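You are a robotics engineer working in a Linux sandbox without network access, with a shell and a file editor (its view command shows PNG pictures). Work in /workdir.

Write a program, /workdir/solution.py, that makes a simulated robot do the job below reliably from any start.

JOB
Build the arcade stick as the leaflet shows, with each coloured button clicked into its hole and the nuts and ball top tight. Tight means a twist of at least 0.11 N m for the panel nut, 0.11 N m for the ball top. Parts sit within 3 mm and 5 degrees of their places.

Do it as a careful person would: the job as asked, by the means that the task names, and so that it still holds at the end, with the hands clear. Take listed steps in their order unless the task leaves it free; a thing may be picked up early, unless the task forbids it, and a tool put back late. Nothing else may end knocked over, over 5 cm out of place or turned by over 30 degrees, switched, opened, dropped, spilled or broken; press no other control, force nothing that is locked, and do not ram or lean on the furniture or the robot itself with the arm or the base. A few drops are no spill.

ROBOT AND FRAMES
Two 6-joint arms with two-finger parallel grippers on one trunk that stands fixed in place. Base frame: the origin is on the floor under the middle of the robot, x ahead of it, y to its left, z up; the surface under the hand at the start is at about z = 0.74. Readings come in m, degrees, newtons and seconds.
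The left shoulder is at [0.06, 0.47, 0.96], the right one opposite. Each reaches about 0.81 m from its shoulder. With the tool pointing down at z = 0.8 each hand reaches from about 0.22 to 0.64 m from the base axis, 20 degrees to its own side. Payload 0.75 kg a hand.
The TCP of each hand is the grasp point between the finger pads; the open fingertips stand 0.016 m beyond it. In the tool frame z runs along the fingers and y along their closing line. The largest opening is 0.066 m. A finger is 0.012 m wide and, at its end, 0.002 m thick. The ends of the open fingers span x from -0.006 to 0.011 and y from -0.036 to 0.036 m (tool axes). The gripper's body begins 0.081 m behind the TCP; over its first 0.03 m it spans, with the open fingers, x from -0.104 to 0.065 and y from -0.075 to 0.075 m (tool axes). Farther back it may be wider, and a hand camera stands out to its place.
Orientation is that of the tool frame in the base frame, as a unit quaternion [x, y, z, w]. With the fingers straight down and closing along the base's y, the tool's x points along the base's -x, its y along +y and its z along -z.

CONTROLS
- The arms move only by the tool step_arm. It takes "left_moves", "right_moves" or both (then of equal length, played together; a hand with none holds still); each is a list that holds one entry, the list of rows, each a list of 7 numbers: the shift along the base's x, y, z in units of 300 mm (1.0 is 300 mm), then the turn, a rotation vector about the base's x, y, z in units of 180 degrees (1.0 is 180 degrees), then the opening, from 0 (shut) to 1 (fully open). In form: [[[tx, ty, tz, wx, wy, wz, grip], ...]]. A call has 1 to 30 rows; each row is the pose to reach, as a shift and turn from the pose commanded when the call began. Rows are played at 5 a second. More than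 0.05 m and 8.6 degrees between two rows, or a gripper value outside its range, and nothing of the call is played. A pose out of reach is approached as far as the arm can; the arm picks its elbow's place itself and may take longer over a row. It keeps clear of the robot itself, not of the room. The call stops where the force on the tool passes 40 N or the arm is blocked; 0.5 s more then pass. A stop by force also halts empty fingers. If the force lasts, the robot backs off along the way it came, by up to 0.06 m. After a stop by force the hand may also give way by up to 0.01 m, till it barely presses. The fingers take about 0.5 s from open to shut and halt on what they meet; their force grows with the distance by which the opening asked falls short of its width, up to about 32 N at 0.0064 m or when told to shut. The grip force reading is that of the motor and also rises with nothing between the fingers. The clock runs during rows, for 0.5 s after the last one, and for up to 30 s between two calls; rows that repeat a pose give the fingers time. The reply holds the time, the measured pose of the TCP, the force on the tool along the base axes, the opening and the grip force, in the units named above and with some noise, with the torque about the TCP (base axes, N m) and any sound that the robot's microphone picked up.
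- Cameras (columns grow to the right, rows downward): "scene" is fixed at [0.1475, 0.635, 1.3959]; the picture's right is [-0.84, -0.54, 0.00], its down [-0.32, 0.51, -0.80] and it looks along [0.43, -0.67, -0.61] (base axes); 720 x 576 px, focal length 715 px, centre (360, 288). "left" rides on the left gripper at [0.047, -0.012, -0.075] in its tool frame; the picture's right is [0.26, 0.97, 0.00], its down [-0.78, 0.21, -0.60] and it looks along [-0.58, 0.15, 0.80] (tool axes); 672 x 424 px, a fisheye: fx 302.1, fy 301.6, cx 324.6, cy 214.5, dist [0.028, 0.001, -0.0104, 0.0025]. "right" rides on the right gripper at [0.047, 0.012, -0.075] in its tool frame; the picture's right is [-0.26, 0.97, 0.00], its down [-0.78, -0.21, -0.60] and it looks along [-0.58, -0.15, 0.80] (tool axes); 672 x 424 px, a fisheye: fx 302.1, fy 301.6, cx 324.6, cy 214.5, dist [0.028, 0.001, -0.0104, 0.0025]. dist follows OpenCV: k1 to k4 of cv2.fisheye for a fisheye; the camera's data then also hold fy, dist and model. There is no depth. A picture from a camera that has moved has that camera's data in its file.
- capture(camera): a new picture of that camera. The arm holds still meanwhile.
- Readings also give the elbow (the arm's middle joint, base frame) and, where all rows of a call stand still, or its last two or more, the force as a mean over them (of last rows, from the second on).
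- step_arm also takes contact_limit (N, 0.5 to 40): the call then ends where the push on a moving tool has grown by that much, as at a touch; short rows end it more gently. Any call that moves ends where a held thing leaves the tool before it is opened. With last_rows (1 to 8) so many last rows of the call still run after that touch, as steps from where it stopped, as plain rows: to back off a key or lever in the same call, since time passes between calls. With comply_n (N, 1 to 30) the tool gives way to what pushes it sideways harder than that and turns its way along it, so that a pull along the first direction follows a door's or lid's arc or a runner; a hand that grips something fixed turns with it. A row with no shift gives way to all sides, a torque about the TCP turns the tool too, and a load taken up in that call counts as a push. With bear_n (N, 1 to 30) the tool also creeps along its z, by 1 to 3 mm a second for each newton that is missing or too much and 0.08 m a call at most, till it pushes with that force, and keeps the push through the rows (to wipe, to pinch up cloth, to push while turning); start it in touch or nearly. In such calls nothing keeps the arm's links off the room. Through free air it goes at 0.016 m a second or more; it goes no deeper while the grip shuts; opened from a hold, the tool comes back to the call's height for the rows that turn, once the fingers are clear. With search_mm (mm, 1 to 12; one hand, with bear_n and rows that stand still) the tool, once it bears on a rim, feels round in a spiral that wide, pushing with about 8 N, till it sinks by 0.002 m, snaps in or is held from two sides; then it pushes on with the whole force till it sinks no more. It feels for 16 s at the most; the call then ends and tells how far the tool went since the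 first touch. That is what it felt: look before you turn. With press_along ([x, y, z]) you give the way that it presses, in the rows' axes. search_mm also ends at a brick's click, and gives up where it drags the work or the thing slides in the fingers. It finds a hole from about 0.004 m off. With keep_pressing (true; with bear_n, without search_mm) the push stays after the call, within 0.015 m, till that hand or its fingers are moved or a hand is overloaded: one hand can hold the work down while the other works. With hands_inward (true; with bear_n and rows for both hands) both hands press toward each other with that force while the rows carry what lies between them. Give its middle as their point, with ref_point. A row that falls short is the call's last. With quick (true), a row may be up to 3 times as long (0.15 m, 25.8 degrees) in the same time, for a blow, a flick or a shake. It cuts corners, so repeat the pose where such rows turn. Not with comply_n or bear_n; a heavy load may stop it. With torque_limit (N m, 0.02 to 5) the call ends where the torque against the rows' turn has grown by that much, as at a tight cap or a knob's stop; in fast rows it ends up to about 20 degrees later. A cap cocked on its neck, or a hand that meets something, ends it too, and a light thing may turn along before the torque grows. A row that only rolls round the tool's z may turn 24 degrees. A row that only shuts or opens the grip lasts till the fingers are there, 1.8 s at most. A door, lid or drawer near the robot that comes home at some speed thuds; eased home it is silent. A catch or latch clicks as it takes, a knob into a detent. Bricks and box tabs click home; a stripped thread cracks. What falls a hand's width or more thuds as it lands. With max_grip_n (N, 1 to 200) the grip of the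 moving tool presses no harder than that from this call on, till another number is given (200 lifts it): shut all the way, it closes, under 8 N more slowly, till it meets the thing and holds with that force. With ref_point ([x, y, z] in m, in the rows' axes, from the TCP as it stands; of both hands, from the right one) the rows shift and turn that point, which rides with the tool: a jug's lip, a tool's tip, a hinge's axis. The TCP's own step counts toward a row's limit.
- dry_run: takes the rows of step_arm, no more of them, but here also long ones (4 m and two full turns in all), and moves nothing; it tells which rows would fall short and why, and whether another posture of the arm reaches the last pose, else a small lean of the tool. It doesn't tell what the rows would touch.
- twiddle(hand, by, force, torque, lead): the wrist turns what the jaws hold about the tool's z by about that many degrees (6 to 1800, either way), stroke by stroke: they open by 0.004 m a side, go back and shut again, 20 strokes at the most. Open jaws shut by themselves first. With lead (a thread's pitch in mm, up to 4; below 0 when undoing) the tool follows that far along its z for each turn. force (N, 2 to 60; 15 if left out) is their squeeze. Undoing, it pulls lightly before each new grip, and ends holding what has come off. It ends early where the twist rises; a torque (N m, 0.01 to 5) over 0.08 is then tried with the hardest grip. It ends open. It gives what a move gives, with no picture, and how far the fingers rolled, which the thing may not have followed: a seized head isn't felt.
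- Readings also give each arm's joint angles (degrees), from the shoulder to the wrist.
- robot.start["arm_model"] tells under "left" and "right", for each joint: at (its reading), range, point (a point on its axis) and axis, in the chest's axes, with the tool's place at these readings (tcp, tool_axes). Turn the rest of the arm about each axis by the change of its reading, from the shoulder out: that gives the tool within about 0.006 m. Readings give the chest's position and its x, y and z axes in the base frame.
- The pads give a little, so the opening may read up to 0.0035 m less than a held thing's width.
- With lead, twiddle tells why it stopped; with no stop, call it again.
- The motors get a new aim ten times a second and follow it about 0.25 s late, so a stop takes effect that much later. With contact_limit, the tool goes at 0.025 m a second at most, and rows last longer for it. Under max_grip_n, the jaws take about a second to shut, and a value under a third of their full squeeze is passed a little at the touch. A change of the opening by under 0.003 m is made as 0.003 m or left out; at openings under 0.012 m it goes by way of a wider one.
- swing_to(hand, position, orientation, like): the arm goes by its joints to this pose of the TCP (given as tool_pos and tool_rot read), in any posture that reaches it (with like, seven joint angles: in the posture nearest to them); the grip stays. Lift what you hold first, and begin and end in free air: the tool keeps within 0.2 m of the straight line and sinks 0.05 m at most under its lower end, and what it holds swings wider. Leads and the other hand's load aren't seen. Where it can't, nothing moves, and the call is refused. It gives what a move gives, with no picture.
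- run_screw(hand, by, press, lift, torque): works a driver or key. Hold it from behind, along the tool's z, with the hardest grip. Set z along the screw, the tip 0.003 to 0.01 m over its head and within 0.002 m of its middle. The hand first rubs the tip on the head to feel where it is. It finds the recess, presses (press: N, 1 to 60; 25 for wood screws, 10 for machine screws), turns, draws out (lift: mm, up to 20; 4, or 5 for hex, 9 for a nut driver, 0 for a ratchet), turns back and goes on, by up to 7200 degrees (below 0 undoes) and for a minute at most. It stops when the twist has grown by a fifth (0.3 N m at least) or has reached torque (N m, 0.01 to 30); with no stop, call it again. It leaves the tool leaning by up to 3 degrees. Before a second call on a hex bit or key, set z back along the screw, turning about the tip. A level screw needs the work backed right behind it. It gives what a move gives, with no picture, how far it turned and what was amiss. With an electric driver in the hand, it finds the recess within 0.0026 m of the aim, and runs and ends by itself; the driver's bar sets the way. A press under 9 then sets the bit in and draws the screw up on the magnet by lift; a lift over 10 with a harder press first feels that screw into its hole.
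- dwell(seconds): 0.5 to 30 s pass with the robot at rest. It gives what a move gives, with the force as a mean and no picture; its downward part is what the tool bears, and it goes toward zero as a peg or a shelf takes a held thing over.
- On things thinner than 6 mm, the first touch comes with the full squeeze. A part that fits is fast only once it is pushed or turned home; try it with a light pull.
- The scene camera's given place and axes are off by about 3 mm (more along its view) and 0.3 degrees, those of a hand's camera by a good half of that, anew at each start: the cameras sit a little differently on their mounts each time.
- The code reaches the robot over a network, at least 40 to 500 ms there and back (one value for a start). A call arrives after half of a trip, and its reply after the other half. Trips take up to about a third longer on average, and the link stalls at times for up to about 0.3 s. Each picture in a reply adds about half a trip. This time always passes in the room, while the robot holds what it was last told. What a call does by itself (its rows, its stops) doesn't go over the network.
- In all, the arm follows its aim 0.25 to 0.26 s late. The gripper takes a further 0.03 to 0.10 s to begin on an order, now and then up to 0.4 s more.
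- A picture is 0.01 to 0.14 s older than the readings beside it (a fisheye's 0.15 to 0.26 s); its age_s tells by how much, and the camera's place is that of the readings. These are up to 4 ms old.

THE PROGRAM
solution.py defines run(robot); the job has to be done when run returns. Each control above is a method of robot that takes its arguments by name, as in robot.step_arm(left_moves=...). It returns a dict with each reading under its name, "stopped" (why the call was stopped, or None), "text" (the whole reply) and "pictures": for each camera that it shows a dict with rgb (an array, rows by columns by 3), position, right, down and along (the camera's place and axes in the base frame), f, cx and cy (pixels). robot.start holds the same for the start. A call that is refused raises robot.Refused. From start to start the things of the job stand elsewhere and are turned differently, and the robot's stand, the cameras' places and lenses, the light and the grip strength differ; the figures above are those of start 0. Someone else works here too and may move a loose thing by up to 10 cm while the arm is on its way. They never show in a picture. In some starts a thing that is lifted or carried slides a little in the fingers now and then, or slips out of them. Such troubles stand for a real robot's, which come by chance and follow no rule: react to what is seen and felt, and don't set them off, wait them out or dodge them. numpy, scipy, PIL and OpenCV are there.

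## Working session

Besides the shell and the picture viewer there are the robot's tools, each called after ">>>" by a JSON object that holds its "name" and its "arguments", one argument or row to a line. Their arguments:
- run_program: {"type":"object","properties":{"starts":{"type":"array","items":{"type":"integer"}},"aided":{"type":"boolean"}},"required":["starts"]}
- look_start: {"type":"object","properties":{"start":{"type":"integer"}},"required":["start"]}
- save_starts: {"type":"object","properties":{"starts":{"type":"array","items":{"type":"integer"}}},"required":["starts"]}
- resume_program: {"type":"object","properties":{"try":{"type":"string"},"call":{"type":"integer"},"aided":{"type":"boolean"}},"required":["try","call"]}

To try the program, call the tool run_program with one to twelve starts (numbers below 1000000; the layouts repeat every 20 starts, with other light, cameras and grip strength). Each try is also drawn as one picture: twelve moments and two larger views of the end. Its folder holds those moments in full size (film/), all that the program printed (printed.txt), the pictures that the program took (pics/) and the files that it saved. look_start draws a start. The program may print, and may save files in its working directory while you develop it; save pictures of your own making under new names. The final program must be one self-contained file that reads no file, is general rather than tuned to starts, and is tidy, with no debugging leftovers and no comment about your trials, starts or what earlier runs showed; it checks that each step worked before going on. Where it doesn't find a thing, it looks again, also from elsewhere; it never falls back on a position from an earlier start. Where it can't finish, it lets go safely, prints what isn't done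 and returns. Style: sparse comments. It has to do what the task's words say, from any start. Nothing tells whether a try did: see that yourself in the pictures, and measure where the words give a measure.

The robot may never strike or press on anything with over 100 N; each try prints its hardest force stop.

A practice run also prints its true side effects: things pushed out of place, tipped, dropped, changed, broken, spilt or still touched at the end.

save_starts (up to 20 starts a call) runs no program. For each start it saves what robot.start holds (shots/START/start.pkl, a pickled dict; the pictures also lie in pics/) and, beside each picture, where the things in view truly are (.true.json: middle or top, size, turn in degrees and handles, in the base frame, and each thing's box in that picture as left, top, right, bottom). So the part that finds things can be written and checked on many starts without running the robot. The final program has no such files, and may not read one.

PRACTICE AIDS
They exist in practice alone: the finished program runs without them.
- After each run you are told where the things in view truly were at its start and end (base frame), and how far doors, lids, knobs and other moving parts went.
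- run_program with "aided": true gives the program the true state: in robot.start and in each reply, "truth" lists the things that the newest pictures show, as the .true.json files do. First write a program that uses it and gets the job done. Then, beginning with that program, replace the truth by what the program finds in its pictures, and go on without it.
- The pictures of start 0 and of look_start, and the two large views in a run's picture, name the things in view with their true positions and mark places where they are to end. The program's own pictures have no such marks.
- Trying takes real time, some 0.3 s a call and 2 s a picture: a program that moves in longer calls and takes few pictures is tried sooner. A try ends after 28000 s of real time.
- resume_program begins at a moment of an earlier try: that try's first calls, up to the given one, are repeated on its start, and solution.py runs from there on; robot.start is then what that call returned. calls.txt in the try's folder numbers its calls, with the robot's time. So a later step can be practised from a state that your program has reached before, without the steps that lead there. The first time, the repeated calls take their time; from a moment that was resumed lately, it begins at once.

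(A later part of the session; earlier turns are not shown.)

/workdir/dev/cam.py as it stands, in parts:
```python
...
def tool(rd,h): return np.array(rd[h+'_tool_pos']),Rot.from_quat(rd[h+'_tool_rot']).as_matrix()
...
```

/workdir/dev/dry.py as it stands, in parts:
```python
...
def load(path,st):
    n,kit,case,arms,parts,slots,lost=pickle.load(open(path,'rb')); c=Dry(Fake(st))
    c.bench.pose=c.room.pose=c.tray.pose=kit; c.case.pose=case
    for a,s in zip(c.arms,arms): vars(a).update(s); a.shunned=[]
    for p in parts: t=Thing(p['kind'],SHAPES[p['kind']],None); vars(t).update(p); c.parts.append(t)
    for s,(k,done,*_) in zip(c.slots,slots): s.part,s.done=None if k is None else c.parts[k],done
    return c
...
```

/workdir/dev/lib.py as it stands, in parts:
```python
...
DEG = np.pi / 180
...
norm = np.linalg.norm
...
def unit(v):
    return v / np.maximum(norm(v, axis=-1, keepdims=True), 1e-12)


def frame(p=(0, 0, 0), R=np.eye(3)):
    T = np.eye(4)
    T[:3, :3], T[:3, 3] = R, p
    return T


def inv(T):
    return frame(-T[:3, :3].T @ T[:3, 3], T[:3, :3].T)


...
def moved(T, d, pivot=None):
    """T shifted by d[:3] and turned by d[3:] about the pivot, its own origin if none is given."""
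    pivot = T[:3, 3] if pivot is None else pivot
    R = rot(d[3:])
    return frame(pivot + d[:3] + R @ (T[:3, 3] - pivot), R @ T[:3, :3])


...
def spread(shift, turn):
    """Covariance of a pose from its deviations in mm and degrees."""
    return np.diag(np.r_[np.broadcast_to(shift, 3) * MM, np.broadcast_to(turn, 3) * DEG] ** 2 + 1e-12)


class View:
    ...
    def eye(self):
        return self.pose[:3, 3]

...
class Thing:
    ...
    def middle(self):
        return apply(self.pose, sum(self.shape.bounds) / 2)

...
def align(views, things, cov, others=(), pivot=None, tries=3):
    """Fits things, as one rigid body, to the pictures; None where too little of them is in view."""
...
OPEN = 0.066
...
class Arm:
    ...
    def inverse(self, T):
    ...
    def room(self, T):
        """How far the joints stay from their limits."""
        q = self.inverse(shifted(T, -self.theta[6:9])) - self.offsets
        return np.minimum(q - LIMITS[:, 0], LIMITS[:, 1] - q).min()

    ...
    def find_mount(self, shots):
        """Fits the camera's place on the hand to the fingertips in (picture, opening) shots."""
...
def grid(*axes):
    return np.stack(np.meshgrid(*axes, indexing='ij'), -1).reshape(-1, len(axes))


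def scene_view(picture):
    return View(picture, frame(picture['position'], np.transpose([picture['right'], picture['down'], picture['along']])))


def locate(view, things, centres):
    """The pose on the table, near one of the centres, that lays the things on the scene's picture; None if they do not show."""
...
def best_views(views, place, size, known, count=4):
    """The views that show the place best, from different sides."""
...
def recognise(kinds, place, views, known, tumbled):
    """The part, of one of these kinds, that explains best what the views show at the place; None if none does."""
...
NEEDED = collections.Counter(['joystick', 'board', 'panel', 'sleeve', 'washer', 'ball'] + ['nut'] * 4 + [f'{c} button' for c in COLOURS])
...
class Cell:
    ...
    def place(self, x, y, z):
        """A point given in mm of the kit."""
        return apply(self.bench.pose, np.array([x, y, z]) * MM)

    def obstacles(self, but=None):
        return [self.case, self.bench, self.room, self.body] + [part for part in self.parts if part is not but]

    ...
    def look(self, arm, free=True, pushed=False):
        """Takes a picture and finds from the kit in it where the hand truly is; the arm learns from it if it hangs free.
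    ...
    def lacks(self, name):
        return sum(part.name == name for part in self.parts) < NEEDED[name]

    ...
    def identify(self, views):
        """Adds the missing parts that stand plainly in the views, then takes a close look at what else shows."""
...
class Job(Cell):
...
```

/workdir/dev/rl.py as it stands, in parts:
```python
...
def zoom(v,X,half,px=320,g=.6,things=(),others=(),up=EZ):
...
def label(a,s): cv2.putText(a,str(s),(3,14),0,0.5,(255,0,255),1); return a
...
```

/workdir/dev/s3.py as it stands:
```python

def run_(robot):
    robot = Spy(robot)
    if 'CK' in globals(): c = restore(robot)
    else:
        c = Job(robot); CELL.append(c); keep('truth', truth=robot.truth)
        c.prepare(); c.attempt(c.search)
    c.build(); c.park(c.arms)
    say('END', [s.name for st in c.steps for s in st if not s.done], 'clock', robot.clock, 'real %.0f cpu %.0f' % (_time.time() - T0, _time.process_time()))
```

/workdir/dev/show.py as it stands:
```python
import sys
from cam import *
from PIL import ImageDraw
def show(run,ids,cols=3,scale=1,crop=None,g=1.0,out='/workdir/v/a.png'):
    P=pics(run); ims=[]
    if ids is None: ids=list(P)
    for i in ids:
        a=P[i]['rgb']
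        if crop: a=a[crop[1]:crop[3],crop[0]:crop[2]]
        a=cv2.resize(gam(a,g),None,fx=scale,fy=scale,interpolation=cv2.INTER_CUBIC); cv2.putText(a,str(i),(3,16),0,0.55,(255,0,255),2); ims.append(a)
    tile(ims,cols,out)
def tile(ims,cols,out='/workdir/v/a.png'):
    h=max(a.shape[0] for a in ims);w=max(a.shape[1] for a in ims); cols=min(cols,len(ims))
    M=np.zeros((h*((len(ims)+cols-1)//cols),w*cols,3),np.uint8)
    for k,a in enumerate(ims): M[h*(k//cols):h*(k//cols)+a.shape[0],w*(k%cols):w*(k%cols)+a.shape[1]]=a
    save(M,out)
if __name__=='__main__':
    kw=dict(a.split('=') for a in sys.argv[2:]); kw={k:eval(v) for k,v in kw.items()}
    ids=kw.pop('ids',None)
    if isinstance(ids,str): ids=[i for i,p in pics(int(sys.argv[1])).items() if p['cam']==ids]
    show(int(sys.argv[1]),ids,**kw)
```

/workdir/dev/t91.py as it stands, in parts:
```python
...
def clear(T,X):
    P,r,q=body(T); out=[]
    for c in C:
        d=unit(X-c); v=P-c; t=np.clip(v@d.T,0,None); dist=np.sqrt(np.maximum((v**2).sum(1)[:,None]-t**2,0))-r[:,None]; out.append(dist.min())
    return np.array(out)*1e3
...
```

```bash
cd /workdir/dev; cat mk.sh; cat > t120.py <<'E'
import sys,time
from rl import *
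import lib,json,os
from PIL import Image
d='/workdir/runs/055_start204/pics/'
fs=sorted([f for f in os.listdir(d) if f.endswith('.json') and f[0].isdigit() and 'true' not in f],key=lambda f:int(f.split('_')[0]))
def pic(f):
    j=json.load(open(d+f)); j['rgb']=np.array(Image.open(d+f[:-4]+'png').convert('RGB')); return j
class R:
    start=pickle.load(open('/workdir/shots/204/start.pkl','rb'))
lib.note=lambda *a:None
c=Job(R()); kit=[c.case,c.bench]
pose=locate(scene_view(R.start['pictures']['scene']),kit,grid((0.42, 0.58), (-0.16, 0, 0.16), [0]))
c.case.pose=c.bench.pose=c.room.pose=c.tray.pose=pose; print(pose[:3,3])
out=[]; shots={'left':[],'right':[]}
for f in fs:
    n=int(f.split('_')[0]); h=f.split('_')[1][:-5]
    if n==0: continue
    if n>400: break
    j=pic(f)
    if h=='scene':
        v=scene_view(j); fit=align([v],kit,spread(5,.3),[],c.place(0,0,770)); v.pose=inv(moved(np.eye(4), fit.d, fit.pivot)) @ v.pose; v.sure=True; v.maps.clear(); out.append((n,h,v)); print(n,'scene',fit.share); continue
    arm=c.arms[h=='right']
    if len(shots[h])<2:
        shots[h].append((j,(0.025,0.06)[len(shots[h])])); arm.nominal=getattr(arm,'nominal',arm.mount)
        if len(shots[h])==2: arm.find_mount(shots[h])
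        continue
    T=frame(j['position'],np.transpose([j['right'],j['down'],j['along']]))@inv(arm.nominal)
    arm.q=arm.inverse(T); arm.width=OPEN; arm.picture=lambda:j; arm.read=lambda r:None
    v=c.look(arm); out.append((n,h,v)); print(n,h,int(v.sure),'%.2f'%(v.rgb.min(2)>=250).mean(),end=' | ')
pickle.dump((pose,out),open('/tmp/v204.pkl','wb'))
E
./mk.sh common.py s3.py; cp final_v1.py /workdir/solution.py; time python3 t120.py
```

```text
#!/bin/bash
cd /workdir/dev; cat src/[a-x]_*.py > lib.py; cat lib.py harness.py "$@" > /workdir/solution.py; printf "def note(*a): pass\ndef mmdeg(d): return d\n" >> lib.py
if [ -n "$CK" ]; then python3 -c "
import base64,zlib,sys,pickle
b=open('/workdir/runs/$CK','rb').read(); print('resume at call',pickle.loads(b)[0],file=sys.stderr); print('CK =',base64.b64encode(zlib.compress(b)))" >> /workdir/solution.py; fi
python3 -m py_compile /workdir/solution.py
[ 0.55 -0.01  0.  ]
16 left 1 0.00 | 21 left 1 0.00 | 26 left 1 0.00 | 30 left 1 0.00 | 34 left 1 0.00 | 50 right 1 0.33 | 56 right 1 0.33 | 61 right 1 0.22 | 65 right 1 0.28 | 69 right 1 0.35 | 78 left 1 0.01 | 81 left 1 0.00 | 85 left 1 0.00 | 88 left 1 0.00 | 97 right 1 0.18 | 100 right 1 0.23 | 104 right 1 0.34 | 107 right 1 0.36 | 111 right 1 0.31 | 114 right 0 0.37 | 118 right 1 0.24 | 121 right 1 0.44 | 125 right 1 0.36 | 128 right 1 0.41 | 131 right 1 0.30 | 135 right 1 0.34 | 138 right 1 0.39 | 142 right 0 0.25 | 145 scene 0.6551562689914661
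150 left 1 0.00 | 154 left 1 0.00 | 158 left 1 0.00 | 165 right 1 0.30 | 170 right 1 0.18 | 173 right 1 0.27 | 177 right 1 0.27 | 181 right 1 0.26 | 185 right 1 0.23 | 189 right 1 0.24 | 193 right 0 0.23 | 197 right 0 0.30 | 201 right 1 0.39 | 206 right 1 0.31 | 209 right 1 0.33 | 214 right 0 0.47 | 218 right 1 0.34 | 223 right 1 0.40 | 226 right 1 0.27 | 230 right 1 0.15 | 234 right 1 0.18 | 237 right 1 0.35 | 240 right 0 0.30 | 243 right 0 0.33 | 246 right 1 0.45 | 250 right 0 0.30 | 253 right 0 0.33 | 256 right 1 0.31 | 259 right 1 0.35 | 266 left 1 0.04 | 269 left 1 0.00 | 272 left 1 0.00 | 275 left 1 0.00 | 278 left 1 0.02 | 281 left 1 0.00 | 285 left 1 0.10 | 288 left 1 0.01 | 291 left 1 0.00 | 294 left 1 0.01 | 298 scene 0.656909201833166
301 right 0 0.42 | 306 right 1 0.35 | 310 right 1 0.41 | 317 left 1 0.00 | 321 left 1 0.00 | 324 left 1 0.00 | 328 left 1 0.00 | 333 left 1 0.00 | 336 left 1 0.00 | 341 right 1 0.33 | 345 right 1 0.24 | 349 right 0 0.21 | 353 right 1 0.28 | 357 right 1 0.26 | 361 right 1 0.25 | 365 right 1 0.39 | 369 right 1 0.24 | 372 right 1 0.40 | 379 left 1 0.00 | 391 left 1 0.00 | 395 left 0 0.00 | 
real	0m15.387s
user	0m23.594s
sys	0m1.329s
```

```bash
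cd /workdir/dev; cat > t121.py <<'E'
import sys,time
from rl import *
import lib
pose,out=pickle.load(open('/tmp/v204.pkl','rb'))
class R:
    start=pickle.load(open('/workdir/shots/204/start.pkl','rb'))
c=Job(R()); c.case.pose=c.bench.pose=c.room.pose=c.tray.pose=pose
def note(tag,*a):
    if tag=='blob': print('  blob',a[0].round(3),a[1],[(p.name,round(p.tilt/DEG),round(p.share,2),round(p.merit),p.middle.round(3)) for p in a[2] if p])
    if tag in('found','gone'): print(tag,a[0].name,round(a[0].tilt/DEG),round(a[0].share,2),a[0].middle.round(3))
lib.note=note
np.set_printoptions(precision=3)
views=[v for n,h,v in out if 75<n<=145]
later=[(n,v) for n,h,v in out if n>145]
def inspect(X,d):
    r=[(n,v) for n,v in later if v.dist is not None and norm(v.pose[:3,3]+d*unit(v.tool[:3,:3]@np.array([-0.26,-0.07*(1 if v.eye[1]<0 else -1),1]))-X)<0.025]
    print('inspect',X,[n for n,v in r]); return [v for n,v in r]
c.inspect=inspect
t=time.time(); c.identify(views); print(time.time()-t, [n for n in NEEDED if c.lacks(n)])
pickle.dump(c.parts,open('/tmp/p204.pkl','wb'))
E
python3 t121.py | cut -c1-220
```

```text
found board 0 0.64 [0.403 0.083 0.766]
found panel 0 0.74 [0.518 0.23  0.766]
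found washer 0 0.73 [ 0.386 -0.172  0.761]
  blob [ 0.54  -0.382  0.752] yellow [('yellow button', 4, np.float64(0.3), -5, array([ 0.534, -0.375,  0.75 ]))]
  blob [ 0.623 -0.391  0.752] blue [('blue button', 5, np.float64(0.3), -6, array([ 0.621, -0.391,  0.754]))]
  blob [ 0.399 -0.372  0.752] red [('red button', 7, np.float64(0.41), 13, array([ 0.399, -0.375,  0.747])), ('ball', 0, np.float64(0.52), 26, array([ 0.399, -0.375,  0.754]))]
  blob [ 0.432 -0.276  0.762] white [('white button', 2, np.float64(0.19), -26, array([ 0.444, -0.27 ,  0.756])), ('nut', 1, np.float64(0.22), -8, array([ 0.439, -0.276,  0.754]))]
  blob [ 0.516 -0.241  0.767] red [('red button', 1, np.float64(0.59), 48, array([ 0.512, -0.244,  0.765])), ('ball', 0, np.float64(0.52), 25, array([ 0.511, -0.243,  0.769]))]
found red button 0 0.59 [ 0.512 -0.244  0.765]
  blob [ 0.567 -0.292  0.767] red [('red button', 0, np.float64(0.57), 52, array([ 0.563, -0.297,  0.766])), ('ball', 0, np.float64(0.47), 20, array([ 0.564, -0.297,  0.768]))]
found red button 0 0.57 [ 0.563 -0.297  0.766]
  blob [ 0.57  -0.196  0.767] yellow [('yellow button', 3, np.float64(0.53), 39, array([ 0.563, -0.19 ,  0.768]))]
  blob [0.298 0.066 0.752] white [('white button', 4, np.float64(0.15), -33, array([0.301, 0.072, 0.76 ])), ('nut', 1, np.float64(0.32), 1, array([0.299, 0.051, 0.74 ]))]
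  blob [0.328 0.051 0.752] white [('white button', 4, np.float64(0.14), -41, array([0.321, 0.035, 0.754])), ('nut', 1, np.float64(0.33), 2, array([0.336, 0.055, 0.741]))]
  blob [ 0.45  -0.153  0.762] white [('white button', 2, np.float64(0.19), -24, array([ 0.461, -0.157,  0.758]))]
  blob [ 0.441 -0.21   0.762] white [('white button', 7, np.float64(0.19), -29, array([ 0.449, -0.206,  0.761]))]
  blob [0.469 0.105 0.762] white [('white button', 2, np.float64(0.14), -22, array([0.485, 0.088, 0.814]))]
  blob [ 0.381 -0.309  0.762] white [('white button', 2, np.float64(0.11), -38, array([ 0.394, -0.31 ,  0.755]))]
  blob [ 0.402 -0.111  0.762] white [('white button', 1, np.float64(0.09), -42, array([ 0.402, -0.108,  0.755])), ('nut', 1, np.float64(0.16), -12, array([ 0.407, -0.109,  0.747])), ('sleeve', 0, np.float64(0.53), 26, ar
found sleeve 0 0.53 [ 0.41  -0.113  0.767]
  blob [ 0.468 -0.12   0.762] white [('white button', 1, np.float64(0.15), -35, array([ 0.485, -0.117,  0.814])), ('nut', 3, np.float64(0.18), -12, array([ 0.483, -0.118,  0.808]))]
  blob [0.382 0.054 0.762] white [('white button', 1, np.float64(0.2), -20, array([0.393, 0.051, 0.761])), ('nut', 0, np.float64(0.09), -1, array([0.39 , 0.048, 0.753]))]
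  blob [0.397 0.06  0.762] white [('white button', 1, np.float64(0.21), -20, array([0.393, 0.051, 0.76 ]))]
  blob [ 0.333 -0.072  0.752] white [('white button', 3, np.float64(0.14), -39, array([ 0.321, -0.072,  0.763]))]
  blob [0.325 0.123 0.752] white [('white button', 1, np.float64(0.14), -19, array([0.332, 0.128, 0.743])), ('nut', 1, np.float64(0.21), -5, array([0.333, 0.129, 0.75 ]))]
  blob [0.334 0.015 0.752] white [('white button', 4, np.float64(0.08), -57, array([0.319, 0.018, 0.763])), ('nut', 1, np.float64(0.31), 0, array([0.336, 0.005, 0.737]))]
  blob [ 0.334 -0.027  0.752] white [('white button', 3, np.float64(0.13), -46, array([ 0.322, -0.021,  0.759])), ('nut', 0, np.float64(0.29), -2, array([ 0.336, -0.017,  0.737]))]
  blob [0.406 0.117 0.762] white [('white button', 3, np.float64(0.22), -19, array([0.394, 0.114, 0.758]))]
  blob [0.529 0.26  0.78 ] white [('white button', 4, np.float64(0.25), -10, array([0.537, 0.262, 0.776]))]
  blob [0.496 0.252 0.78 ] white [('white button', 4, np.float64(0.23), -14, array([0.503, 0.251, 0.776])), ('nut', 4, np.float64(0.34), 3, array([0.502, 0.247, 0.766]))]
  blob [0.532 0.224 0.78 ] white [('white button', 2, np.float64(0.23), -13, array([0.537, 0.224, 0.776]))]
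  blob [ 0.276 -0.087  0.752] black [('white button', 3, np.float64(0.16), -25, array([ 0.272, -0.093,  0.744])), ('nut', 0, np.float64(0.19), -8, array([ 0.277, -0.102,  0.731]))]
  blob [ 0.492 -0.258  0.767] white [('white button', 2, np.float64(0.52), 34, array([ 0.51 , -0.243,  0.767])), ('ball', 0, np.float64(0.41), 9, array([ 0.511, -0.243,  0.769]))]
  blob [0.463 0.15  0.762] white [('blue button', 1, np.float64(0.16), -24, array([0.472, 0.162, 0.773]))]
  blob [0.253 0.102 0.752] white [('white button', 3, np.float64(0.12), -32, array([0.263, 0.095, 0.759])), ('nut', 0, np.float64(0.23), -3, array([0.243, 0.101, 0.744]))]
  blob [0.559 0.26  0.78 ] white [('white button', 2, np.float64(0.24), -10, array([0.572, 0.262, 0.776]))]
  blob [0.34  0.171 0.752] white [('white button', 1, np.float64(0.15), -22, array([0.328, 0.156, 0.753])), ('nut', 1, np.float64(0.25), -3, array([0.334, 0.167, 0.747]))]
  blob [ 0.366 -0.174  0.762] white [('white button', 3, np.float64(0.21), -16, array([ 0.382, -0.171,  0.754]))]
  blob [ 0.253 -0.003  0.752] black [('nut', 1, np.float64(0.12), -18, array([ 0.236, -0.014,  0.748]))]
  blob [ 0.603 -0.133  0.762] white [('nut', 1, np.float64(0.27), -1, array([ 0.604, -0.117,  0.804]))]
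  blob [ 0.546 -0.316  0.767] white [('white button', 4, np.float64(0.26), -4, array([ 0.562, -0.3  ,  0.761])), ('ball', 0, np.float64(0.25), -3, array([ 0.56 , -0.3  ,  0.763]))]
  blob [0.502 0.222 0.78 ] white [('white button', 4, np.float64(0.22), -19, array([0.497, 0.215, 0.787])), ('nut', 1, np.float64(0.34), 3, array([0.502, 0.209, 0.766]))]
  blob [ 0.264 -0.168  0.752] white [('white button', 4, np.float64(0.12), -38, array([ 0.273, -0.154,  0.751])), ('nut', 1, np.float64(0.14), -14, array([ 0.276, -0.171,  0.733]))]
  blob [ 0.273 -0.036  0.752] white [('nut', 1, np.float64(0.2), -7, array([ 0.277, -0.026,  0.734]))]
  blob [ 0.345 -0.336  0.752] white [('white button', 3, np.float64(0.12), -43, array([ 0.359, -0.321,  0.771]))]
  blob [ 0.279 -0.273  0.752] black [('nut', 1, np.float64(0.11), -13, array([ 0.274, -0.274,  0.745]))]
  blob [ 0.252 -0.201  0.752] white [('white button', 2, np.float64(0.09), -38, array([ 0.249, -0.195,  0.745])), ('nut', 1, np.float64(0.1), -16, array([ 0.258, -0.216,  0.743]))]
  blob [0.391 0.261 0.762] white [('blue button', 1, np.float64(0.12), -25, array([0.407, 0.244, 0.787]))]
  blob [0.442 0.237 0.78 ] blue [('blue button', 6, np.float64(0.16), -31, array([0.45 , 0.235, 0.778]))]
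  blob [ 0.457 -0.006  0.762] white [('nut', 1, np.float64(0.22), -3, array([0.469, 0.001, 0.748]))]
  blob [ 0.628 -0.028  0.812] white [('white button', 2, np.float64(0.16), -22, array([ 0.639, -0.039,  0.815])), ('nut', 1, np.float64(0.2), -5, array([ 0.635, -0.02 ,  0.803]))]
  blob [ 0.54  -0.382  0.752] yellow [('joystick', 8, np.float64(0.19), -83, array([ 0.551, -0.367,  0.771]))]
  blob [ 0.623 -0.391  0.752] blue [('joystick', 6, np.float64(0.15), -118, array([ 0.584, -0.366,  0.772]))]
  blob [ 0.399 -0.372  0.752] red [('joystick', 12, np.float64(0.14), -119, array([ 0.408, -0.364,  0.77 ]))]
  blob [ 0.432 -0.276  0.762] white [('joystick', 5, np.float64(0.11), -143, array([ 0.463, -0.309,  0.786]))]
  blob [ 0.57  -0.196  0.767] yellow [('joystick', 5, np.float64(0.13), -132, array([ 0.569, -0.182,  0.793]))]
  blob [0.298 0.066 0.752] white [('joystick', 13, np.float64(0.57), 122, array([0.314, 0.088, 0.789]))]
  blob [0.328 0.051 0.752] white [('joystick', 14, np.float64(0.62), 178, array([0.314, 0.088, 0.788]))]
  blob [ 0.441 -0.21   0.762] white [('joystick', 7, np.float64(0.14), -111, array([ 0.478, -0.176,  0.788]))]
  blob [0.469 0.105 0.762] white [('joystick', 2, np.float64(0.28), -31, array([0.495, 0.071, 0.845]))]
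  blob [ 0.453 -0.153  0.762] white [('joystick', 6, np.float64(0.11), -91, array([ 0.487, -0.114,  0.783]))]
inspect [0.314 0.088 0.788] [150, 154, 158]
  blob [0.314 0.088 0.788] white [('joystick', 13, np.float64(0.64), 260, array([0.314, 0.088, 0.788]))]
found joystick 13 0.64 [0.314 0.088 0.788]
  blob [ 0.54  -0.382  0.752] yellow [('yellow button', 4, np.float64(0.3), -5, array([ 0.534, -0.375,  0.75 ]))]
  blob [ 0.623 -0.391  0.752] blue [('blue button', 5, np.float64(0.3), -6, array([ 0.621, -0.391,  0.754]))]
  blob [ 0.399 -0.372  0.752] red [('red button', 7, np.float64(0.41), 13, array([ 0.399, -0.375,  0.747])), ('ball', 0, np.float64(0.52), 26, array([ 0.399, -0.375,  0.754]))]
  blob [ 0.432 -0.276  0.762] white [('white button', 2, np.float64(0.19), -26, array([ 0.444, -0.27 ,  0.756])), ('nut', 1, np.float64(0.22), -8, array([ 0.439, -0.276,  0.754]))]
  blob [ 0.57  -0.196  0.767] yellow [('yellow button', 3, np.float64(0.53), 39, array([ 0.563, -0.19 ,  0.768]))]
  blob [ 0.441 -0.21   0.762] white [('white button', 7, np.float64(0.19), -29, array([ 0.449, -0.206,  0.761]))]
  blob [ 0.453 -0.153  0.762] white [('white button', 3, np.float64(0.19), -24, array([ 0.461, -0.157,  0.758]))]
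  blob [ 0.381 -0.309  0.762] white [('white button', 2, np.float64(0.11), -38, array([ 0.394, -0.31 ,  0.755]))]
  blob [ 0.468 -0.12   0.762] white [('white button', 1, np.float64(0.15), -35, array([ 0.485, -0.117,  0.814])), ('nut', 3, np.float64(0.18), -12, array([ 0.483, -0.118,  0.808]))]
  blob [0.253 0.21  0.752] white [('white button', 1, np.float64(0.14), -27, array([0.251, 0.218, 0.753])), ('nut', 3, np.float64(0.22), -5, array([0.256, 0.22 , 0.749]))]
  blob [0.469 0.105 0.762] white [('white button', 1, np.float64(0.14), -35, array([0.477, 0.092, 0.82 ]))]
  blob [0.328 0.297 0.752] white [('white button', 0, np.float64(0.12), -28, array([0.334, 0.281, 0.761]))]
  blob [ 0.333 -0.072  0.752] white [('white button', 1, np.float64(0.12), -33, array([ 0.322, -0.071,  0.747]))]
  blob [0.382 0.054 0.762] white [('white button', 3, np.float64(0.22), -19, array([0.393, 0.051, 0.761]))]
  blob [0.331 0.177 0.752] white [('white button', 0, np.float64(0.1), -32, array([0.326, 0.162, 0.743]))]
  blob [0.391 0.291 0.762] white [('blue button', 1, np.float64(0.12), -26, array([0.408, 0.276, 0.772]))]
  blob [0.334 0.216 0.752] white [('white button', 1, np.float64(0.18), -11, array([0.328, 0.231, 0.747]))]
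  blob [ 0.334 -0.024  0.752] white [('white button', 3, np.float64(0.12), -37, array([ 0.322, -0.008,  0.747]))]
  blob [0.334 0.012 0.752] white [('white button', 2, np.float64(0.1), -54, array([0.32 , 0.012, 0.761]))]
  blob [0.31  0.126 0.752] white [('white button', 1, np.float64(0.16), -27, array([0.327, 0.129, 0.745])), ('nut', 1, np.float64(0.21), -2, array([0.298, 0.128, 0.732]))]
  blob [0.331 0.252 0.752] white [('white button', 2, np.float64(0.17), -18, array([0.333, 0.267, 0.759]))]
  blob [0.529 0.26  0.78 ] white [('white button', 4, np.float64(0.25), -10, array([0.537, 0.262, 0.776]))]
  blob [0.496 0.252 0.78 ] white [('white button', 4, np.float64(0.23), -14, array([0.503, 0.251, 0.776])), ('nut', 4, np.float64(0.34), 3, array([0.502, 0.247, 0.766]))]
  blob [0.406 0.117 0.762] white [('white button', 2, np.float64(0.26), -8, array([0.391, 0.112, 0.752]))]
  blob [ 0.399 -0.114  0.762] white [('white button', 2, np.float64(0.11), -37, array([ 0.401, -0.112,  0.755])), ('nut', 1, np.float64(0.12), -10, array([ 0.406, -0.11 ,  0.75 ]))]
  blob [0.532 0.224 0.78 ] white [('white button', 2, np.float64(0.23), -13, array([0.537, 0.224, 0.776]))]
  blob [0.289 0.06  0.752] white [('white button', 1, np.float64(0.18), -7, array([0.296, 0.078, 0.762])), ('nut', 1, np.float64(0.21), -6, array([0.299, 0.051, 0.739]))]
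  blob [0.253 0.096 0.752] white [('white button', 3, np.float64(0.07), -50, array([0.265, 0.098, 0.76 ])), ('nut', 1, np.float64(0.13), -16, array([0.265, 0.081, 0.745]))]
  blob [ 0.492 -0.258  0.767] white [('white button', 2, np.float64(0.52), 34, array([ 0.51 , -0.243,  0.767])), ('ball', 0, np.float64(0.41), 9, array([ 0.511, -0.243,  0.769]))]
  blob [0.268 0.039 0.752] black [('nut', 2, np.float64(0.13), -19, array([0.277, 0.046, 0.733]))]
  blob [0.256 0.261 0.752] white [('white button', 3, np.float64(0.13), -25, array([0.253, 0.277, 0.759])), ('nut', 1, np.float64(0.11), -12, array([0.241, 0.253, 0.745]))]
  blob [0.463 0.15  0.762] white [('blue button', 2, np.float64(0.13), -29, array([0.472, 0.163, 0.77 ]))]
  blob [0.253 0.075 0.752] white [('white button', 3, np.float64(0.08), -52, array([0.263, 0.071, 0.755])), ('nut', 1, np.float64(0.13), -17, array([0.262, 0.061, 0.734]))]
  blob [0.559 0.26  0.78 ] white [('white button', 2, np.float64(0.24), -10, array([0.572, 0.262, 0.776]))]
  blob [0.259 0.321 0.752] white [('white button', 2, np.float64(0.09), -29, array([0.263, 0.305, 0.743])), ('nut', 1, np.float64(0.07), -9, array([0.248, 0.333, 0.733]))]
  blob [ 0.366 -0.174  0.762] white [('white button', 3, np.float64(0.21), -16, array([ 0.382, -0.171,  0.754]))]
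  blob [0.328 0.051 0.752] white [('white button', 1, np.float64(0.1), -41, array([0.329, 0.046, 0.745])), ('nut', 2, np.float64(0.27), -2, array([0.336, 0.057, 0.74 ]))]
  blob [ 0.264 -0.162  0.752] white [('white button', 3, np.float64(0.15), -31, array([ 0.272, -0.146,  0.744])), ('nut', 1, np.float64(0.15), -13, array([ 0.276, -0.171,  0.733]))]
  blob [ 0.603 -0.133  0.762] white [('nut', 1, np.float64(0.27), -1, array([ 0.604, -0.117,  0.804]))]
  blob [ 0.546 -0.316  0.767] white [('white button', 4, np.float64(0.26), -4, array([ 0.562, -0.3  ,  0.761])), ('ball', 0, np.float64(0.25), -3, array([ 0.56 , -0.3  ,  0.763]))]
  blob [0.502 0.222 0.78 ] white [('white button', 4, np.float64(0.22), -19, array([0.497, 0.215, 0.787])), ('nut', 1, np.float64(0.34), 3, array([0.502, 0.209, 0.766]))]
  blob [0.397 0.153 0.762] white [('blue button', 3, np.float64(0.11), -42, array([0.406, 0.163, 0.772])), ('nut', 1, np.float64(0.24), 1, array([0.412, 0.165, 0.758]))]
  blob [ 0.262 -0.003  0.752] white [('white button', 2, np.float64(0.1), -43, array([ 0.273, -0.007,  0.743])), ('nut', 1, np.float64(0.14), -17, array([ 0.277, -0.008,  0.734]))]
  blob [ 0.273 -0.084  0.752] white [('white button', 1, np.float64(0.13), -34, array([ 0.274, -0.077,  0.754])), ('nut', 1, np.float64(0.17), -10, array([ 0.277, -0.081,  0.732]))]
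  blob [ 0.345 -0.336  0.752] white [('white button', 2, np.float64(0.13), -34, array([ 0.359, -0.32 ,  0.77 ]))]
  blob [ 0.279 -0.273  0.752] white [('white button', 4, np.float64(0.09), -30, array([ 0.265, -0.274,  0.76 ])), ('nut', 0, np.float64(0.07), -13, array([ 0.274, -0.287,  0.748]))]
  blob [ 0.261 -0.057  0.752] black [('nut', 1, np.float64(0.18), -13, array([ 0.277, -0.069,  0.733]))]
  blob [ 0.252 -0.201  0.752] white [('white button', 2, np.float64(0.09), -38, array([ 0.249, -0.195,  0.745])), ('nut', 1, np.float64(0.1), -16, array([ 0.258, -0.216,  0.743]))]
  blob [ 0.457 -0.     0.762] white [('nut', 1, np.float64(0.07), -13, array([ 0.469, -0.007,  0.758]))]
  blob [0.442 0.237 0.78 ] blue [('blue button', 6, np.float64(0.16), -31, array([0.45 , 0.235, 0.778]))]
  blob [ 0.261 -0.117  0.752] black [('white button', 1, np.float64(0.09), -47, array([ 0.272, -0.102,  0.749])), ('nut', 0, np.float64(0.17), -12, array([ 0.277, -0.101,  0.732]))]
< truncated lines 116-273 >
...6]))]
  blob [0.496 0.252 0.78 ] white [('white button', 4, np.float64(0.23), -14, array([0.503, 0.251, 0.776])), ('nut', 4, np.float64(0.34), 3, array([0.502, 0.247, 0.766]))]
  blob [0.532 0.224 0.78 ] white [('white button', 2, np.float64(0.23), -13, array([0.537, 0.224, 0.776]))]
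  blob [0.289 0.06  0.752] white [('white button', 1, np.float64(0.18), -7, array([0.296, 0.078, 0.762])), ('nut', 1, np.float64(0.21), -6, array([0.299, 0.051, 0.739]))]
  blob [0.463 0.147 0.762] white [('white button', 5, np.float64(0.14), -30, array([0.466, 0.159, 0.777])), ('nut', 0, np.float64(0.27), 2, array([0.463, 0.162, 0.761]))]
  blob [0.253 0.096 0.752] white [('white button', 3, np.float64(0.07), -50, array([0.265, 0.098, 0.76 ])), ('nut', 1, np.float64(0.13), -16, array([0.265, 0.081, 0.745]))]
  blob [ 0.399 -0.114  0.762] white [('white button', 2, np.float64(0.11), -37, array([ 0.401, -0.112,  0.755])), ('nut', 1, np.float64(0.12), -10, array([ 0.406, -0.11 ,  0.75 ]))]
  blob [0.268 0.039 0.752] black [('nut', 2, np.float64(0.13), -19, array([0.277, 0.046, 0.733]))]
  blob [0.256 0.261 0.752] white [('white button', 3, np.float64(0.13), -25, array([0.253, 0.277, 0.759])), ('nut', 1, np.float64(0.11), -12, array([0.241, 0.253, 0.745]))]
  blob [0.409 0.12  0.762] white [('white button', 3, np.float64(0.22), -7, array([0.398, 0.111, 0.751]))]
  blob [0.253 0.075 0.752] white [('white button', 3, np.float64(0.08), -52, array([0.263, 0.071, 0.755])), ('nut', 1, np.float64(0.13), -17, array([0.262, 0.061, 0.734]))]
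  blob [0.334 0.183 0.752] white [('white button', 5, np.float64(0.13), -33, array([0.33 , 0.188, 0.761])), ('nut', 1, np.float64(0.24), -4, array([0.338, 0.188, 0.74 ]))]
  blob [ 0.284 -0.567  0.752] white [('white button', 3, np.float64(0.11), -17, array([ 0.3  , -0.573,  0.761])), ('nut', 1, np.float64(0.11), -7, array([ 0.299, -0.583,  0.751]))]
  blob [ 0.549 -0.319  0.767] white [('red button', 4, np.float64(0.23), -5, array([ 0.565, -0.301,  0.757])), ('nut', 2, np.float64(0.23), 1, array([ 0.561, -0.303,  0.766]))]
  blob [0.559 0.26  0.78 ] white [('white button', 2, np.float64(0.24), -10, array([0.572, 0.262, 0.776]))]
  blob [0.259 0.321 0.752] white [('white button', 2, np.float64(0.09), -29, array([0.263, 0.305, 0.743])), ('nut', 1, np.float64(0.07), -9, array([0.248, 0.333, 0.733]))]
  blob [ 0.492 -0.252  0.767] white [('red button', 9, np.float64(0.39), 12, array([ 0.507, -0.243,  0.768]))]
  blob [0.328 0.051 0.752] white [('white button', 1, np.float64(0.1), -41, array([0.329, 0.046, 0.745])), ('nut', 2, np.float64(0.27), -2, array([0.336, 0.057, 0.74 ]))]
  blob [ 0.287 -0.444  0.752] white [('white button', 1, np.float64(0.1), -37, array([ 0.303, -0.438,  0.746])), ('nut', 1, np.float64(0.29), 2, array([ 0.299, -0.438,  0.733]))]
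  blob [ 0.273 -0.123  0.752] black [('nut', 1, np.float64(0.14), -16, array([ 0.277, -0.108,  0.734]))]
  blob [ 0.276 -0.372  0.752] black [('nut', 1, np.float64(0.2), -6, array([ 0.276, -0.378,  0.733]))]
  blob [0.502 0.222 0.78 ] white [('white button', 4, np.float64(0.22), -19, array([0.497, 0.215, 0.787])), ('nut', 1, np.float64(0.34), 3, array([0.502, 0.209, 0.766]))]
  blob [ 0.272 -0.426  0.752] white [('white button', 3, np.float64(0.13), -36, array([ 0.275, -0.418,  0.748])), ('nut', 1, np.float64(0.2), -8, array([ 0.278, -0.425,  0.734]))]
  blob [ 0.262 -0.003  0.752] white [('white button', 2, np.float64(0.1), -43, array([ 0.273, -0.007,  0.743])), ('nut', 1, np.float64(0.14), -17, array([ 0.277, -0.008,  0.734]))]
  blob [0.397 0.153 0.762] white [('blue button', 3, np.float64(0.11), -42, array([0.406, 0.163, 0.772])), ('nut', 1, np.float64(0.24), 1, array([0.412, 0.165, 0.758]))]
  blob [ 0.603 -0.13   0.762] white [('white button', 2, np.float64(0.11), -39, array([ 0.588, -0.115,  0.816]))]
  blob [ 0.384 -0.174  0.762] white [('white button', 10, np.float64(0.23), -21, array([ 0.385, -0.173,  0.755]))]
  blob [ 0.285 -0.297  0.752] white [('white button', 1, np.float64(0.11), -42, array([ 0.271, -0.312,  0.745])), ('nut', 1, np.float64(0.15), -14, array([ 0.277, -0.292,  0.733]))]
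  blob [ 0.348 -0.342  0.752] white [('white button', 4, np.float64(0.1), -45, array([ 0.361, -0.326,  0.756]))]
  blob [ 0.45  -0.165  0.762] white [('white button', 3, np.float64(0.2), -41, array([ 0.459, -0.156,  0.759]))]
  blob [0.613 0.107 0.812] white [('white button', 3, np.float64(0.16), -21, array([0.61 , 0.093, 0.813])), ('nut', 1, np.float64(0.2), -6, array([0.612, 0.094, 0.802]))]
  blob [ 0.369 -0.186  0.762] white [('white button', 10, np.float64(0.19), -27, array([ 0.385, -0.171,  0.755])), ('nut', 5, np.float64(0.21), -11, array([ 0.378, -0.17 ,  0.758]))]
  blob [ 0.276 -0.228  0.752] black [('nut', 2, np.float64(0.14), -16, array([ 0.272, -0.242,  0.74 ]))]
  blob [ 0.261 -0.156  0.752] black [('white button', 3, np.float64(0.13), -37, array([ 0.272, -0.153,  0.746])), ('nut', 2, np.float64(0.16), -12, array([ 0.275, -0.166,  0.733]))]
  blob [ 0.273 -0.081  0.752] black [('white button', 3, np.float64(0.13), -36, array([ 0.273, -0.075,  0.755])), ('nut', 1, np.float64(0.19), -9, array([ 0.277, -0.08 ,  0.733]))]
  blob [ 0.282 -0.267  0.752] white [('white button', 1, np.float64(0.15), -22, array([ 0.267, -0.272,  0.744])), ('nut', 1, np.float64(0.11), -21, array([ 0.293, -0.258,  0.748]))]
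  blob [ 0.261 -0.057  0.752] black [('nut', 1, np.float64(0.18), -13, array([ 0.277, -0.069,  0.733]))]
  blob [0.442 0.237 0.78 ] blue [('blue button', 6, np.float64(0.16), -31, array([0.45 , 0.235, 0.778]))]
  blob [0.577 0.029 0.77 ] white [('white button', 0, np.float64(0.12), -31, array([0.562, 0.039, 0.777])), ('nut', 1, np.float64(0.17), -7, array([0.594, 0.045, 0.765]))]
inspect [ 0.449 -0.208  0.755] [353, 357, 361]
  blob [ 0.449 -0.208  0.755] white [('white button', 6, np.float64(0.16), -53, array([ 0.446, -0.208,  0.764])), ('nut', 2, np.float64(0.51), 26, array([ 0.449, -0.206,  0.756]))]
found nut 0 0.51 [ 0.449 -0.206  0.756]
  blob [ 0.528 -0.37   0.752] yellow [('yellow button', 3, np.float64(0.22), -22, array([ 0.533, -0.374,  0.75 ]))]
  blob [ 0.624 -0.388  0.752] blue [('blue button', 1, np.float64(0.33), -3, array([ 0.624, -0.394,  0.754]))]
  blob [ 0.623 -0.403  0.752] blue [('blue button', 2, np.float64(0.34), 0, array([ 0.624, -0.394,  0.754]))]
  blob [ 0.546 -0.385  0.752] yellow [('yellow button', 1, np.float64(0.23), -22, array([ 0.534, -0.375,  0.753]))]
  blob [ 0.435 -0.279  0.762] white [('white button', 2, np.float64(0.3), -11, array([ 0.448, -0.268,  0.765]))]
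  blob [0.469 0.105 0.762] white [('white button', 1, np.float64(0.14), -35, array([0.477, 0.092, 0.82 ]))]
  blob [ 0.384 -0.309  0.762] white [('white button', 2, np.float64(0.1), -47, array([ 0.393, -0.309,  0.754])), ('nut', 2, np.float64(0.25), -7, array([ 0.392, -0.309,  0.754]))]
  blob [0.253 0.21  0.752] white [('white button', 1, np.float64(0.14), -27, array([0.251, 0.218, 0.753])), ('nut', 3, np.float64(0.22), -5, array([0.256, 0.22 , 0.749]))]
  blob [0.328 0.297 0.752] white [('white button', 0, np.float64(0.12), -28, array([0.334, 0.281, 0.761]))]
  blob [ 0.624 -0.193  0.767] blue [('blue button', 2, np.float64(0.53), 36, array([ 0.615, -0.19 ,  0.765]))]
found blue button 0 0.53 [ 0.615 -0.19   0.765]
  blob [ 0.333 -0.072  0.752] white [('white button', 1, np.float64(0.12), -33, array([ 0.322, -0.071,  0.747]))]
  blob [ 0.471 -0.123  0.762] white [('white button', 3, np.float64(0.12), -68, array([ 0.486, -0.112,  0.809]))]
  blob [0.391 0.291 0.762] white [('blue button', 1, np.float64(0.12), -26, array([0.408, 0.276, 0.772]))]
  blob [0.382 0.051 0.762] white [('white button', 2, np.float64(0.18), -24, array([0.394, 0.051, 0.76 ])), ('nut', 0, np.float64(0.06), -1, array([0.39 , 0.048, 0.753]))]
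  blob [0.334 0.216 0.752] white [('white button', 1, np.float64(0.18), -11, array([0.328, 0.231, 0.747]))]
  blob [ 0.334 -0.024  0.752] white [('white button', 3, np.float64(0.12), -37, array([ 0.322, -0.008,  0.747]))]
  blob [0.334 0.012 0.752] white [('white button', 2, np.float64(0.1), -54, array([0.32 , 0.012, 0.761]))]
  blob [0.31  0.126 0.752] white [('white button', 1, np.float64(0.16), -27, array([0.327, 0.129, 0.745])), ('nut', 1, np.float64(0.21), -2, array([0.298, 0.128, 0.732]))]
  blob [ 0.549 -0.202  0.767] black [('white button', 2, np.float64(0.66), 24, array([ 0.564, -0.189,  0.765]))]
  blob [0.331 0.252 0.752] white [('white button', 2, np.float64(0.17), -18, array([0.333, 0.267, 0.759]))]
  blob [0.529 0.26  0.78 ] white [('white button', 4, np.float64(0.25), -10, array([0.537, 0.262, 0.776]))]
  blob [0.496 0.252 0.78 ] white [('white button', 4, np.float64(0.23), -14, array([0.503, 0.251, 0.776])), ('nut', 4, np.float64(0.34), 3, array([0.502, 0.247, 0.766]))]
  blob [0.532 0.224 0.78 ] white [('white button', 2, np.float64(0.23), -13, array([0.537, 0.224, 0.776]))]
  blob [0.289 0.06  0.752] white [('white button', 1, np.float64(0.18), -7, array([0.296, 0.078, 0.762])), ('nut', 1, np.float64(0.21), -6, array([0.299, 0.051, 0.739]))]
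  blob [0.463 0.147 0.762] white [('white button', 5, np.float64(0.14), -30, array([0.466, 0.159, 0.777])), ('nut', 0, np.float64(0.27), 2, array([0.463, 0.162, 0.761]))]
  blob [0.253 0.096 0.752] white [('white button', 3, np.float64(0.07), -50, array([0.265, 0.098, 0.76 ])), ('nut', 1, np.float64(0.13), -16, array([0.265, 0.081, 0.745]))]
  blob [0.268 0.039 0.752] black [('nut', 2, np.float64(0.13), -19, array([0.277, 0.046, 0.733]))]
  blob [0.256 0.261 0.752] white [('white button', 3, np.float64(0.13), -25, array([0.253, 0.277, 0.759])), ('nut', 1, np.float64(0.11), -12, array([0.241, 0.253, 0.745]))]
  blob [0.409 0.12  0.762] white [('white button', 3, np.float64(0.22), -7, array([0.398, 0.111, 0.751]))]
  blob [ 0.399 -0.117  0.762] white [('white button', 1, np.float64(0.09), -39, array([ 0.402, -0.108,  0.755])), ('nut', 1, np.float64(0.12), -10, array([ 0.406, -0.11 ,  0.75 ]))]
  blob [0.253 0.075 0.752] white [('white button', 3, np.float64(0.08), -52, array([0.263, 0.071, 0.755])), ('nut', 1, np.float64(0.13), -17, array([0.262, 0.061, 0.734]))]
  blob [0.334 0.183 0.752] white [('white button', 5, np.float64(0.13), -33, array([0.33 , 0.188, 0.761])), ('nut', 1, np.float64(0.24), -4, array([0.338, 0.188, 0.74 ]))]
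  blob [ 0.549 -0.319  0.767] white [('red button', 4, np.float64(0.23), -5, array([ 0.565, -0.301,  0.757])), ('nut', 2, np.float64(0.23), 1, array([ 0.561, -0.303,  0.766]))]
  blob [ 0.284 -0.567  0.752] white [('white button', 3, np.float64(0.11), -17, array([ 0.3  , -0.573,  0.761])), ('nut', 1, np.float64(0.11), -7, array([ 0.299, -0.583,  0.751]))]
  blob [0.559 0.26  0.78 ] white [('white button', 2, np.float64(0.24), -10, array([0.572, 0.262, 0.776]))]
  blob [0.259 0.321 0.752] white [('white button', 2, np.float64(0.09), -29, array([0.263, 0.305, 0.743])), ('nut', 1, np.float64(0.07), -9, array([0.248, 0.333, 0.733]))]
  blob [0.328 0.051 0.752] white [('white button', 1, np.float64(0.1), -41, array([0.329, 0.046, 0.745])), ('nut', 2, np.float64(0.27), -2, array([0.336, 0.057, 0.74 ]))]
  blob [ 0.492 -0.255  0.767] white [('red button', 3, np.float64(0.24), -22, array([ 0.507, -0.244,  0.77 ]))]
  blob [ 0.287 -0.444  0.752] white [('white button', 1, np.float64(0.1), -37, array([ 0.303, -0.438,  0.746])), ('nut', 1, np.float64(0.29), 2, array([ 0.299, -0.438,  0.733]))]
  blob [ 0.276 -0.123  0.752] white [('nut', 1, np.float64(0.13), -16, array([ 0.277, -0.108,  0.734]))]
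  blob [ 0.285 -0.294  0.752] white [('white button', 5, np.float64(0.14), -38, array([ 0.27 , -0.309,  0.744])), ('nut', 1, np.float64(0.16), -1, array([ 0.298, -0.291,  0.731]))]
  blob [0.502 0.222 0.78 ] white [('white button', 4, np.float64(0.22), -19, array([0.497, 0.215, 0.787])), ('nut', 1, np.float64(0.34), 3, array([0.502, 0.209, 0.766]))]
  blob [ 0.272 -0.426  0.752] white [('white button', 3, np.float64(0.13), -36, array([ 0.275, -0.418,  0.748])), ('nut', 1, np.float64(0.2), -8, array([ 0.278, -0.425,  0.734]))]
  blob [ 0.264 -0.156  0.752] white [('white button', 3, np.float64(0.14), -34, array([ 0.272, -0.164,  0.749])), ('nut', 0, np.float64(0.16), -11, array([ 0.277, -0.169,  0.733]))]
  blob [ 0.262 -0.003  0.752] white [('white button', 2, np.float64(0.1), -43, array([ 0.273, -0.007,  0.743])), ('nut', 1, np.float64(0.14), -17, array([ 0.277, -0.008,  0.734]))]
  blob [0.397 0.153 0.762] white [('blue button', 3, np.float64(0.11), -42, array([0.406, 0.163, 0.772])), ('nut', 1, np.float64(0.24), 1, array([0.412, 0.165, 0.758]))]
  blob [ 0.603 -0.13   0.762] white [('white button', 2, np.float64(0.11), -39, array([ 0.588, -0.115,  0.816]))]
  blob [ 0.384 -0.174  0.762] white [('white button', 10, np.float64(0.23), -21, array([ 0.385, -0.173,  0.755]))]
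  blob [ 0.282 -0.27   0.752] black [('white button', 2, np.float64(0.08), -48, array([ 0.299, -0.27 ,  0.755])), ('nut', 1, np.float64(0.12), -19, array([ 0.293, -0.272,  0.748]))]
  blob [ 0.372 -0.189  0.762] white [('white button', 10, np.float64(0.25), -15, array([ 0.385, -0.173,  0.755]))]
  blob [0.613 0.107 0.812] white [('white button', 3, np.float64(0.16), -21, array([0.61 , 0.093, 0.813])), ('nut', 1, np.float64(0.2), -6, array([0.612, 0.094, 0.802]))]
  blob [ 0.594 -0.205  0.767] white [('blue button', 4, np.float64(0.34), 1, array([ 0.61 , -0.192,  0.768])), ('nut', 1, np.float64(0.31), 2, array([ 0.607, -0.198,  0.757]))]
  blob [ 0.273 -0.081  0.752] black [('white button', 3, np.float64(0.13), -36, array([ 0.273, -0.075,  0.755])), ('nut', 1, np.float64(0.19), -9, array([ 0.277, -0.08 ,  0.733]))]
  blob [ 0.45  -0.165  0.762] white [('white button', 2, np.float64(0.17), -52, array([ 0.459, -0.155,  0.76 ])), ('nut', 2, np.float64(0.59), 24, array([ 0.459, -0.155,  0.756]))]
  blob [ 0.438 -0.216  0.762] white [('white button', 1, np.float64(0.15), -55, array([ 0.445, -0.207,  0.763]))]
  blob [ 0.261 -0.057  0.752] black [('nut', 1, np.float64(0.18), -13, array([ 0.277, -0.069,  0.733]))]
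  blob [ 0.348 -0.342  0.752] white [('white button', 3, np.float64(0.09), -51, array([ 0.362, -0.326,  0.756]))]
  blob [ 0.276 -0.372  0.752] black [('nut', 1, np.float64(0.21), -6, array([ 0.276, -0.377,  0.733]))]
  blob [ 0.276 -0.231  0.752] white [('white button', 0, np.float64(0.11), -36, array([ 0.267, -0.221,  0.746])), ('nut', 1, np.float64(0.14), -13, array([ 0.273, -0.232,  0.733]))]
  blob [0.577 0.029 0.77 ] white [('white button', 0, np.float64(0.12), -31, array([0.562, 0.039, 0.777])), ('nut', 1, np.float64(0.17), -7, array([0.594, 0.045, 0.765]))]
inspect [0.244 0.223 0.755] []
  blob [0.244 0.223 0.755] white [('white button', 92, np.float64(0.23), -13, array([0.229, 0.231, 0.756])), ('nut', 91, np.float64(0.44), 8, array([0.229, 0.239, 0.745]))]
93.61135411262512 ['nut', 'blue button', 'yellow button', 'white button']
```

```bash
cd /workdir/dev; cat > t122.py <<'E'
import sys,time
from rl import *
import lib
pose,out=pickle.load(open('/tmp/v204.pkl','rb'))
class R:
    start=pickle.load(open('/workdir/shots/204/start.pkl','rb'))
c=Job(R()); c.case.pose=c.bench.pose=c.room.pose=c.tray.pose=pose
c.parts=pickle.load(open('/tmp/p204.pkl','rb'))
print([(p.name,round(p.share,2)) for p in c.parts])
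def note(tag,*a):
    if tag=='blob': print('  blob',a[0].round(3),a[1],[(p.name,round(p.tilt/DEG),'%.2f'%p.share,round(p.merit),p.middle.round(3).tolist()) for p in a[2] if p])
lib.note=note
np.set_printoptions(precision=3)
N={id(v):n for n,h,v in out}; ims=[]
for top in (145,400):
  views=[v for n,h,v in out if 75<n<=top]
  for X in ([0.54,-0.382,0.752],[0.533,-0.374,0.754],[0.565,-0.374,0.755],[0.623,-0.391,0.752]):
    X=np.array(X); bv=best_views(views,X,0.033,c.obstacles()); print([(N[id(v)],v.sure) for v in bv])
    p=recognise(['button'],X,views,c.obstacles(),True)
    if top==400 and p: ims+=[label(zoom(v,p.middle,0.035,220,.9,[p]),N[id(v)]) for v in bv]
tile(ims,8)
E
python3 t122.py | sed 's/np.float64//g' | cut -c1-260
```

```text
[('board', (0.64)), ('panel', (0.74)), ('washer', (0.73)), ('red button', (0.59)), ('red button', (0.57)), ('sleeve', (0.53)), ('joystick', (0.64)), ('yellow button', (0.53)), ('ball', (0.54)), ('nut', (0.5)), ('nut', (0.51)), ('blue button', (0.53))]
[(118, True), (135, True), (142, False), (138, True)]
  blob [ 0.54  -0.382  0.752] yellow [('yellow button', 89, '0.38', 11, [0.534, -0.372, 0.756])]
[(118, True), (142, False), (128, True), (138, True)]
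  blob [ 0.533 -0.374  0.754] yellow [('yellow button', 88, '0.38', 11, [0.535, -0.373, 0.755])]
[(135, True), (118, True), (142, False), (138, True)]
  blob [ 0.565 -0.374  0.755] white [('white button', 12, '0.25', -16, [0.563, -0.372, 0.754])]
[(135, True), (138, True), (142, False), (128, True)]
  blob [ 0.623 -0.391  0.752] blue [('blue button', 175, '0.52', 43, [0.622, -0.393, 0.756])]
[(369, True), (372, True), (365, True), (301, False)]
  blob [ 0.54  -0.382  0.752] yellow [('yellow button', 77, '0.32', -5, [0.534, -0.375, 0.756])]
[(369, True), (365, True), (372, True), (306, True)]
  blob [ 0.533 -0.374  0.754] yellow [('yellow button', 84, '0.35', 3, [0.534, -0.375, 0.756])]
[(310, True), (301, False), (369, True), (365, True)]
  blob [ 0.565 -0.374  0.755] white [('white button', 2, '0.28', -21, [0.565, -0.375, 0.756])]
[(301, False), (306, True), (310, True), (135, True)]
  blob [ 0.623 -0.391  0.752] blue [('blue button', 17, '0.36', 6, [0.622, -0.397, 0.751])]
```

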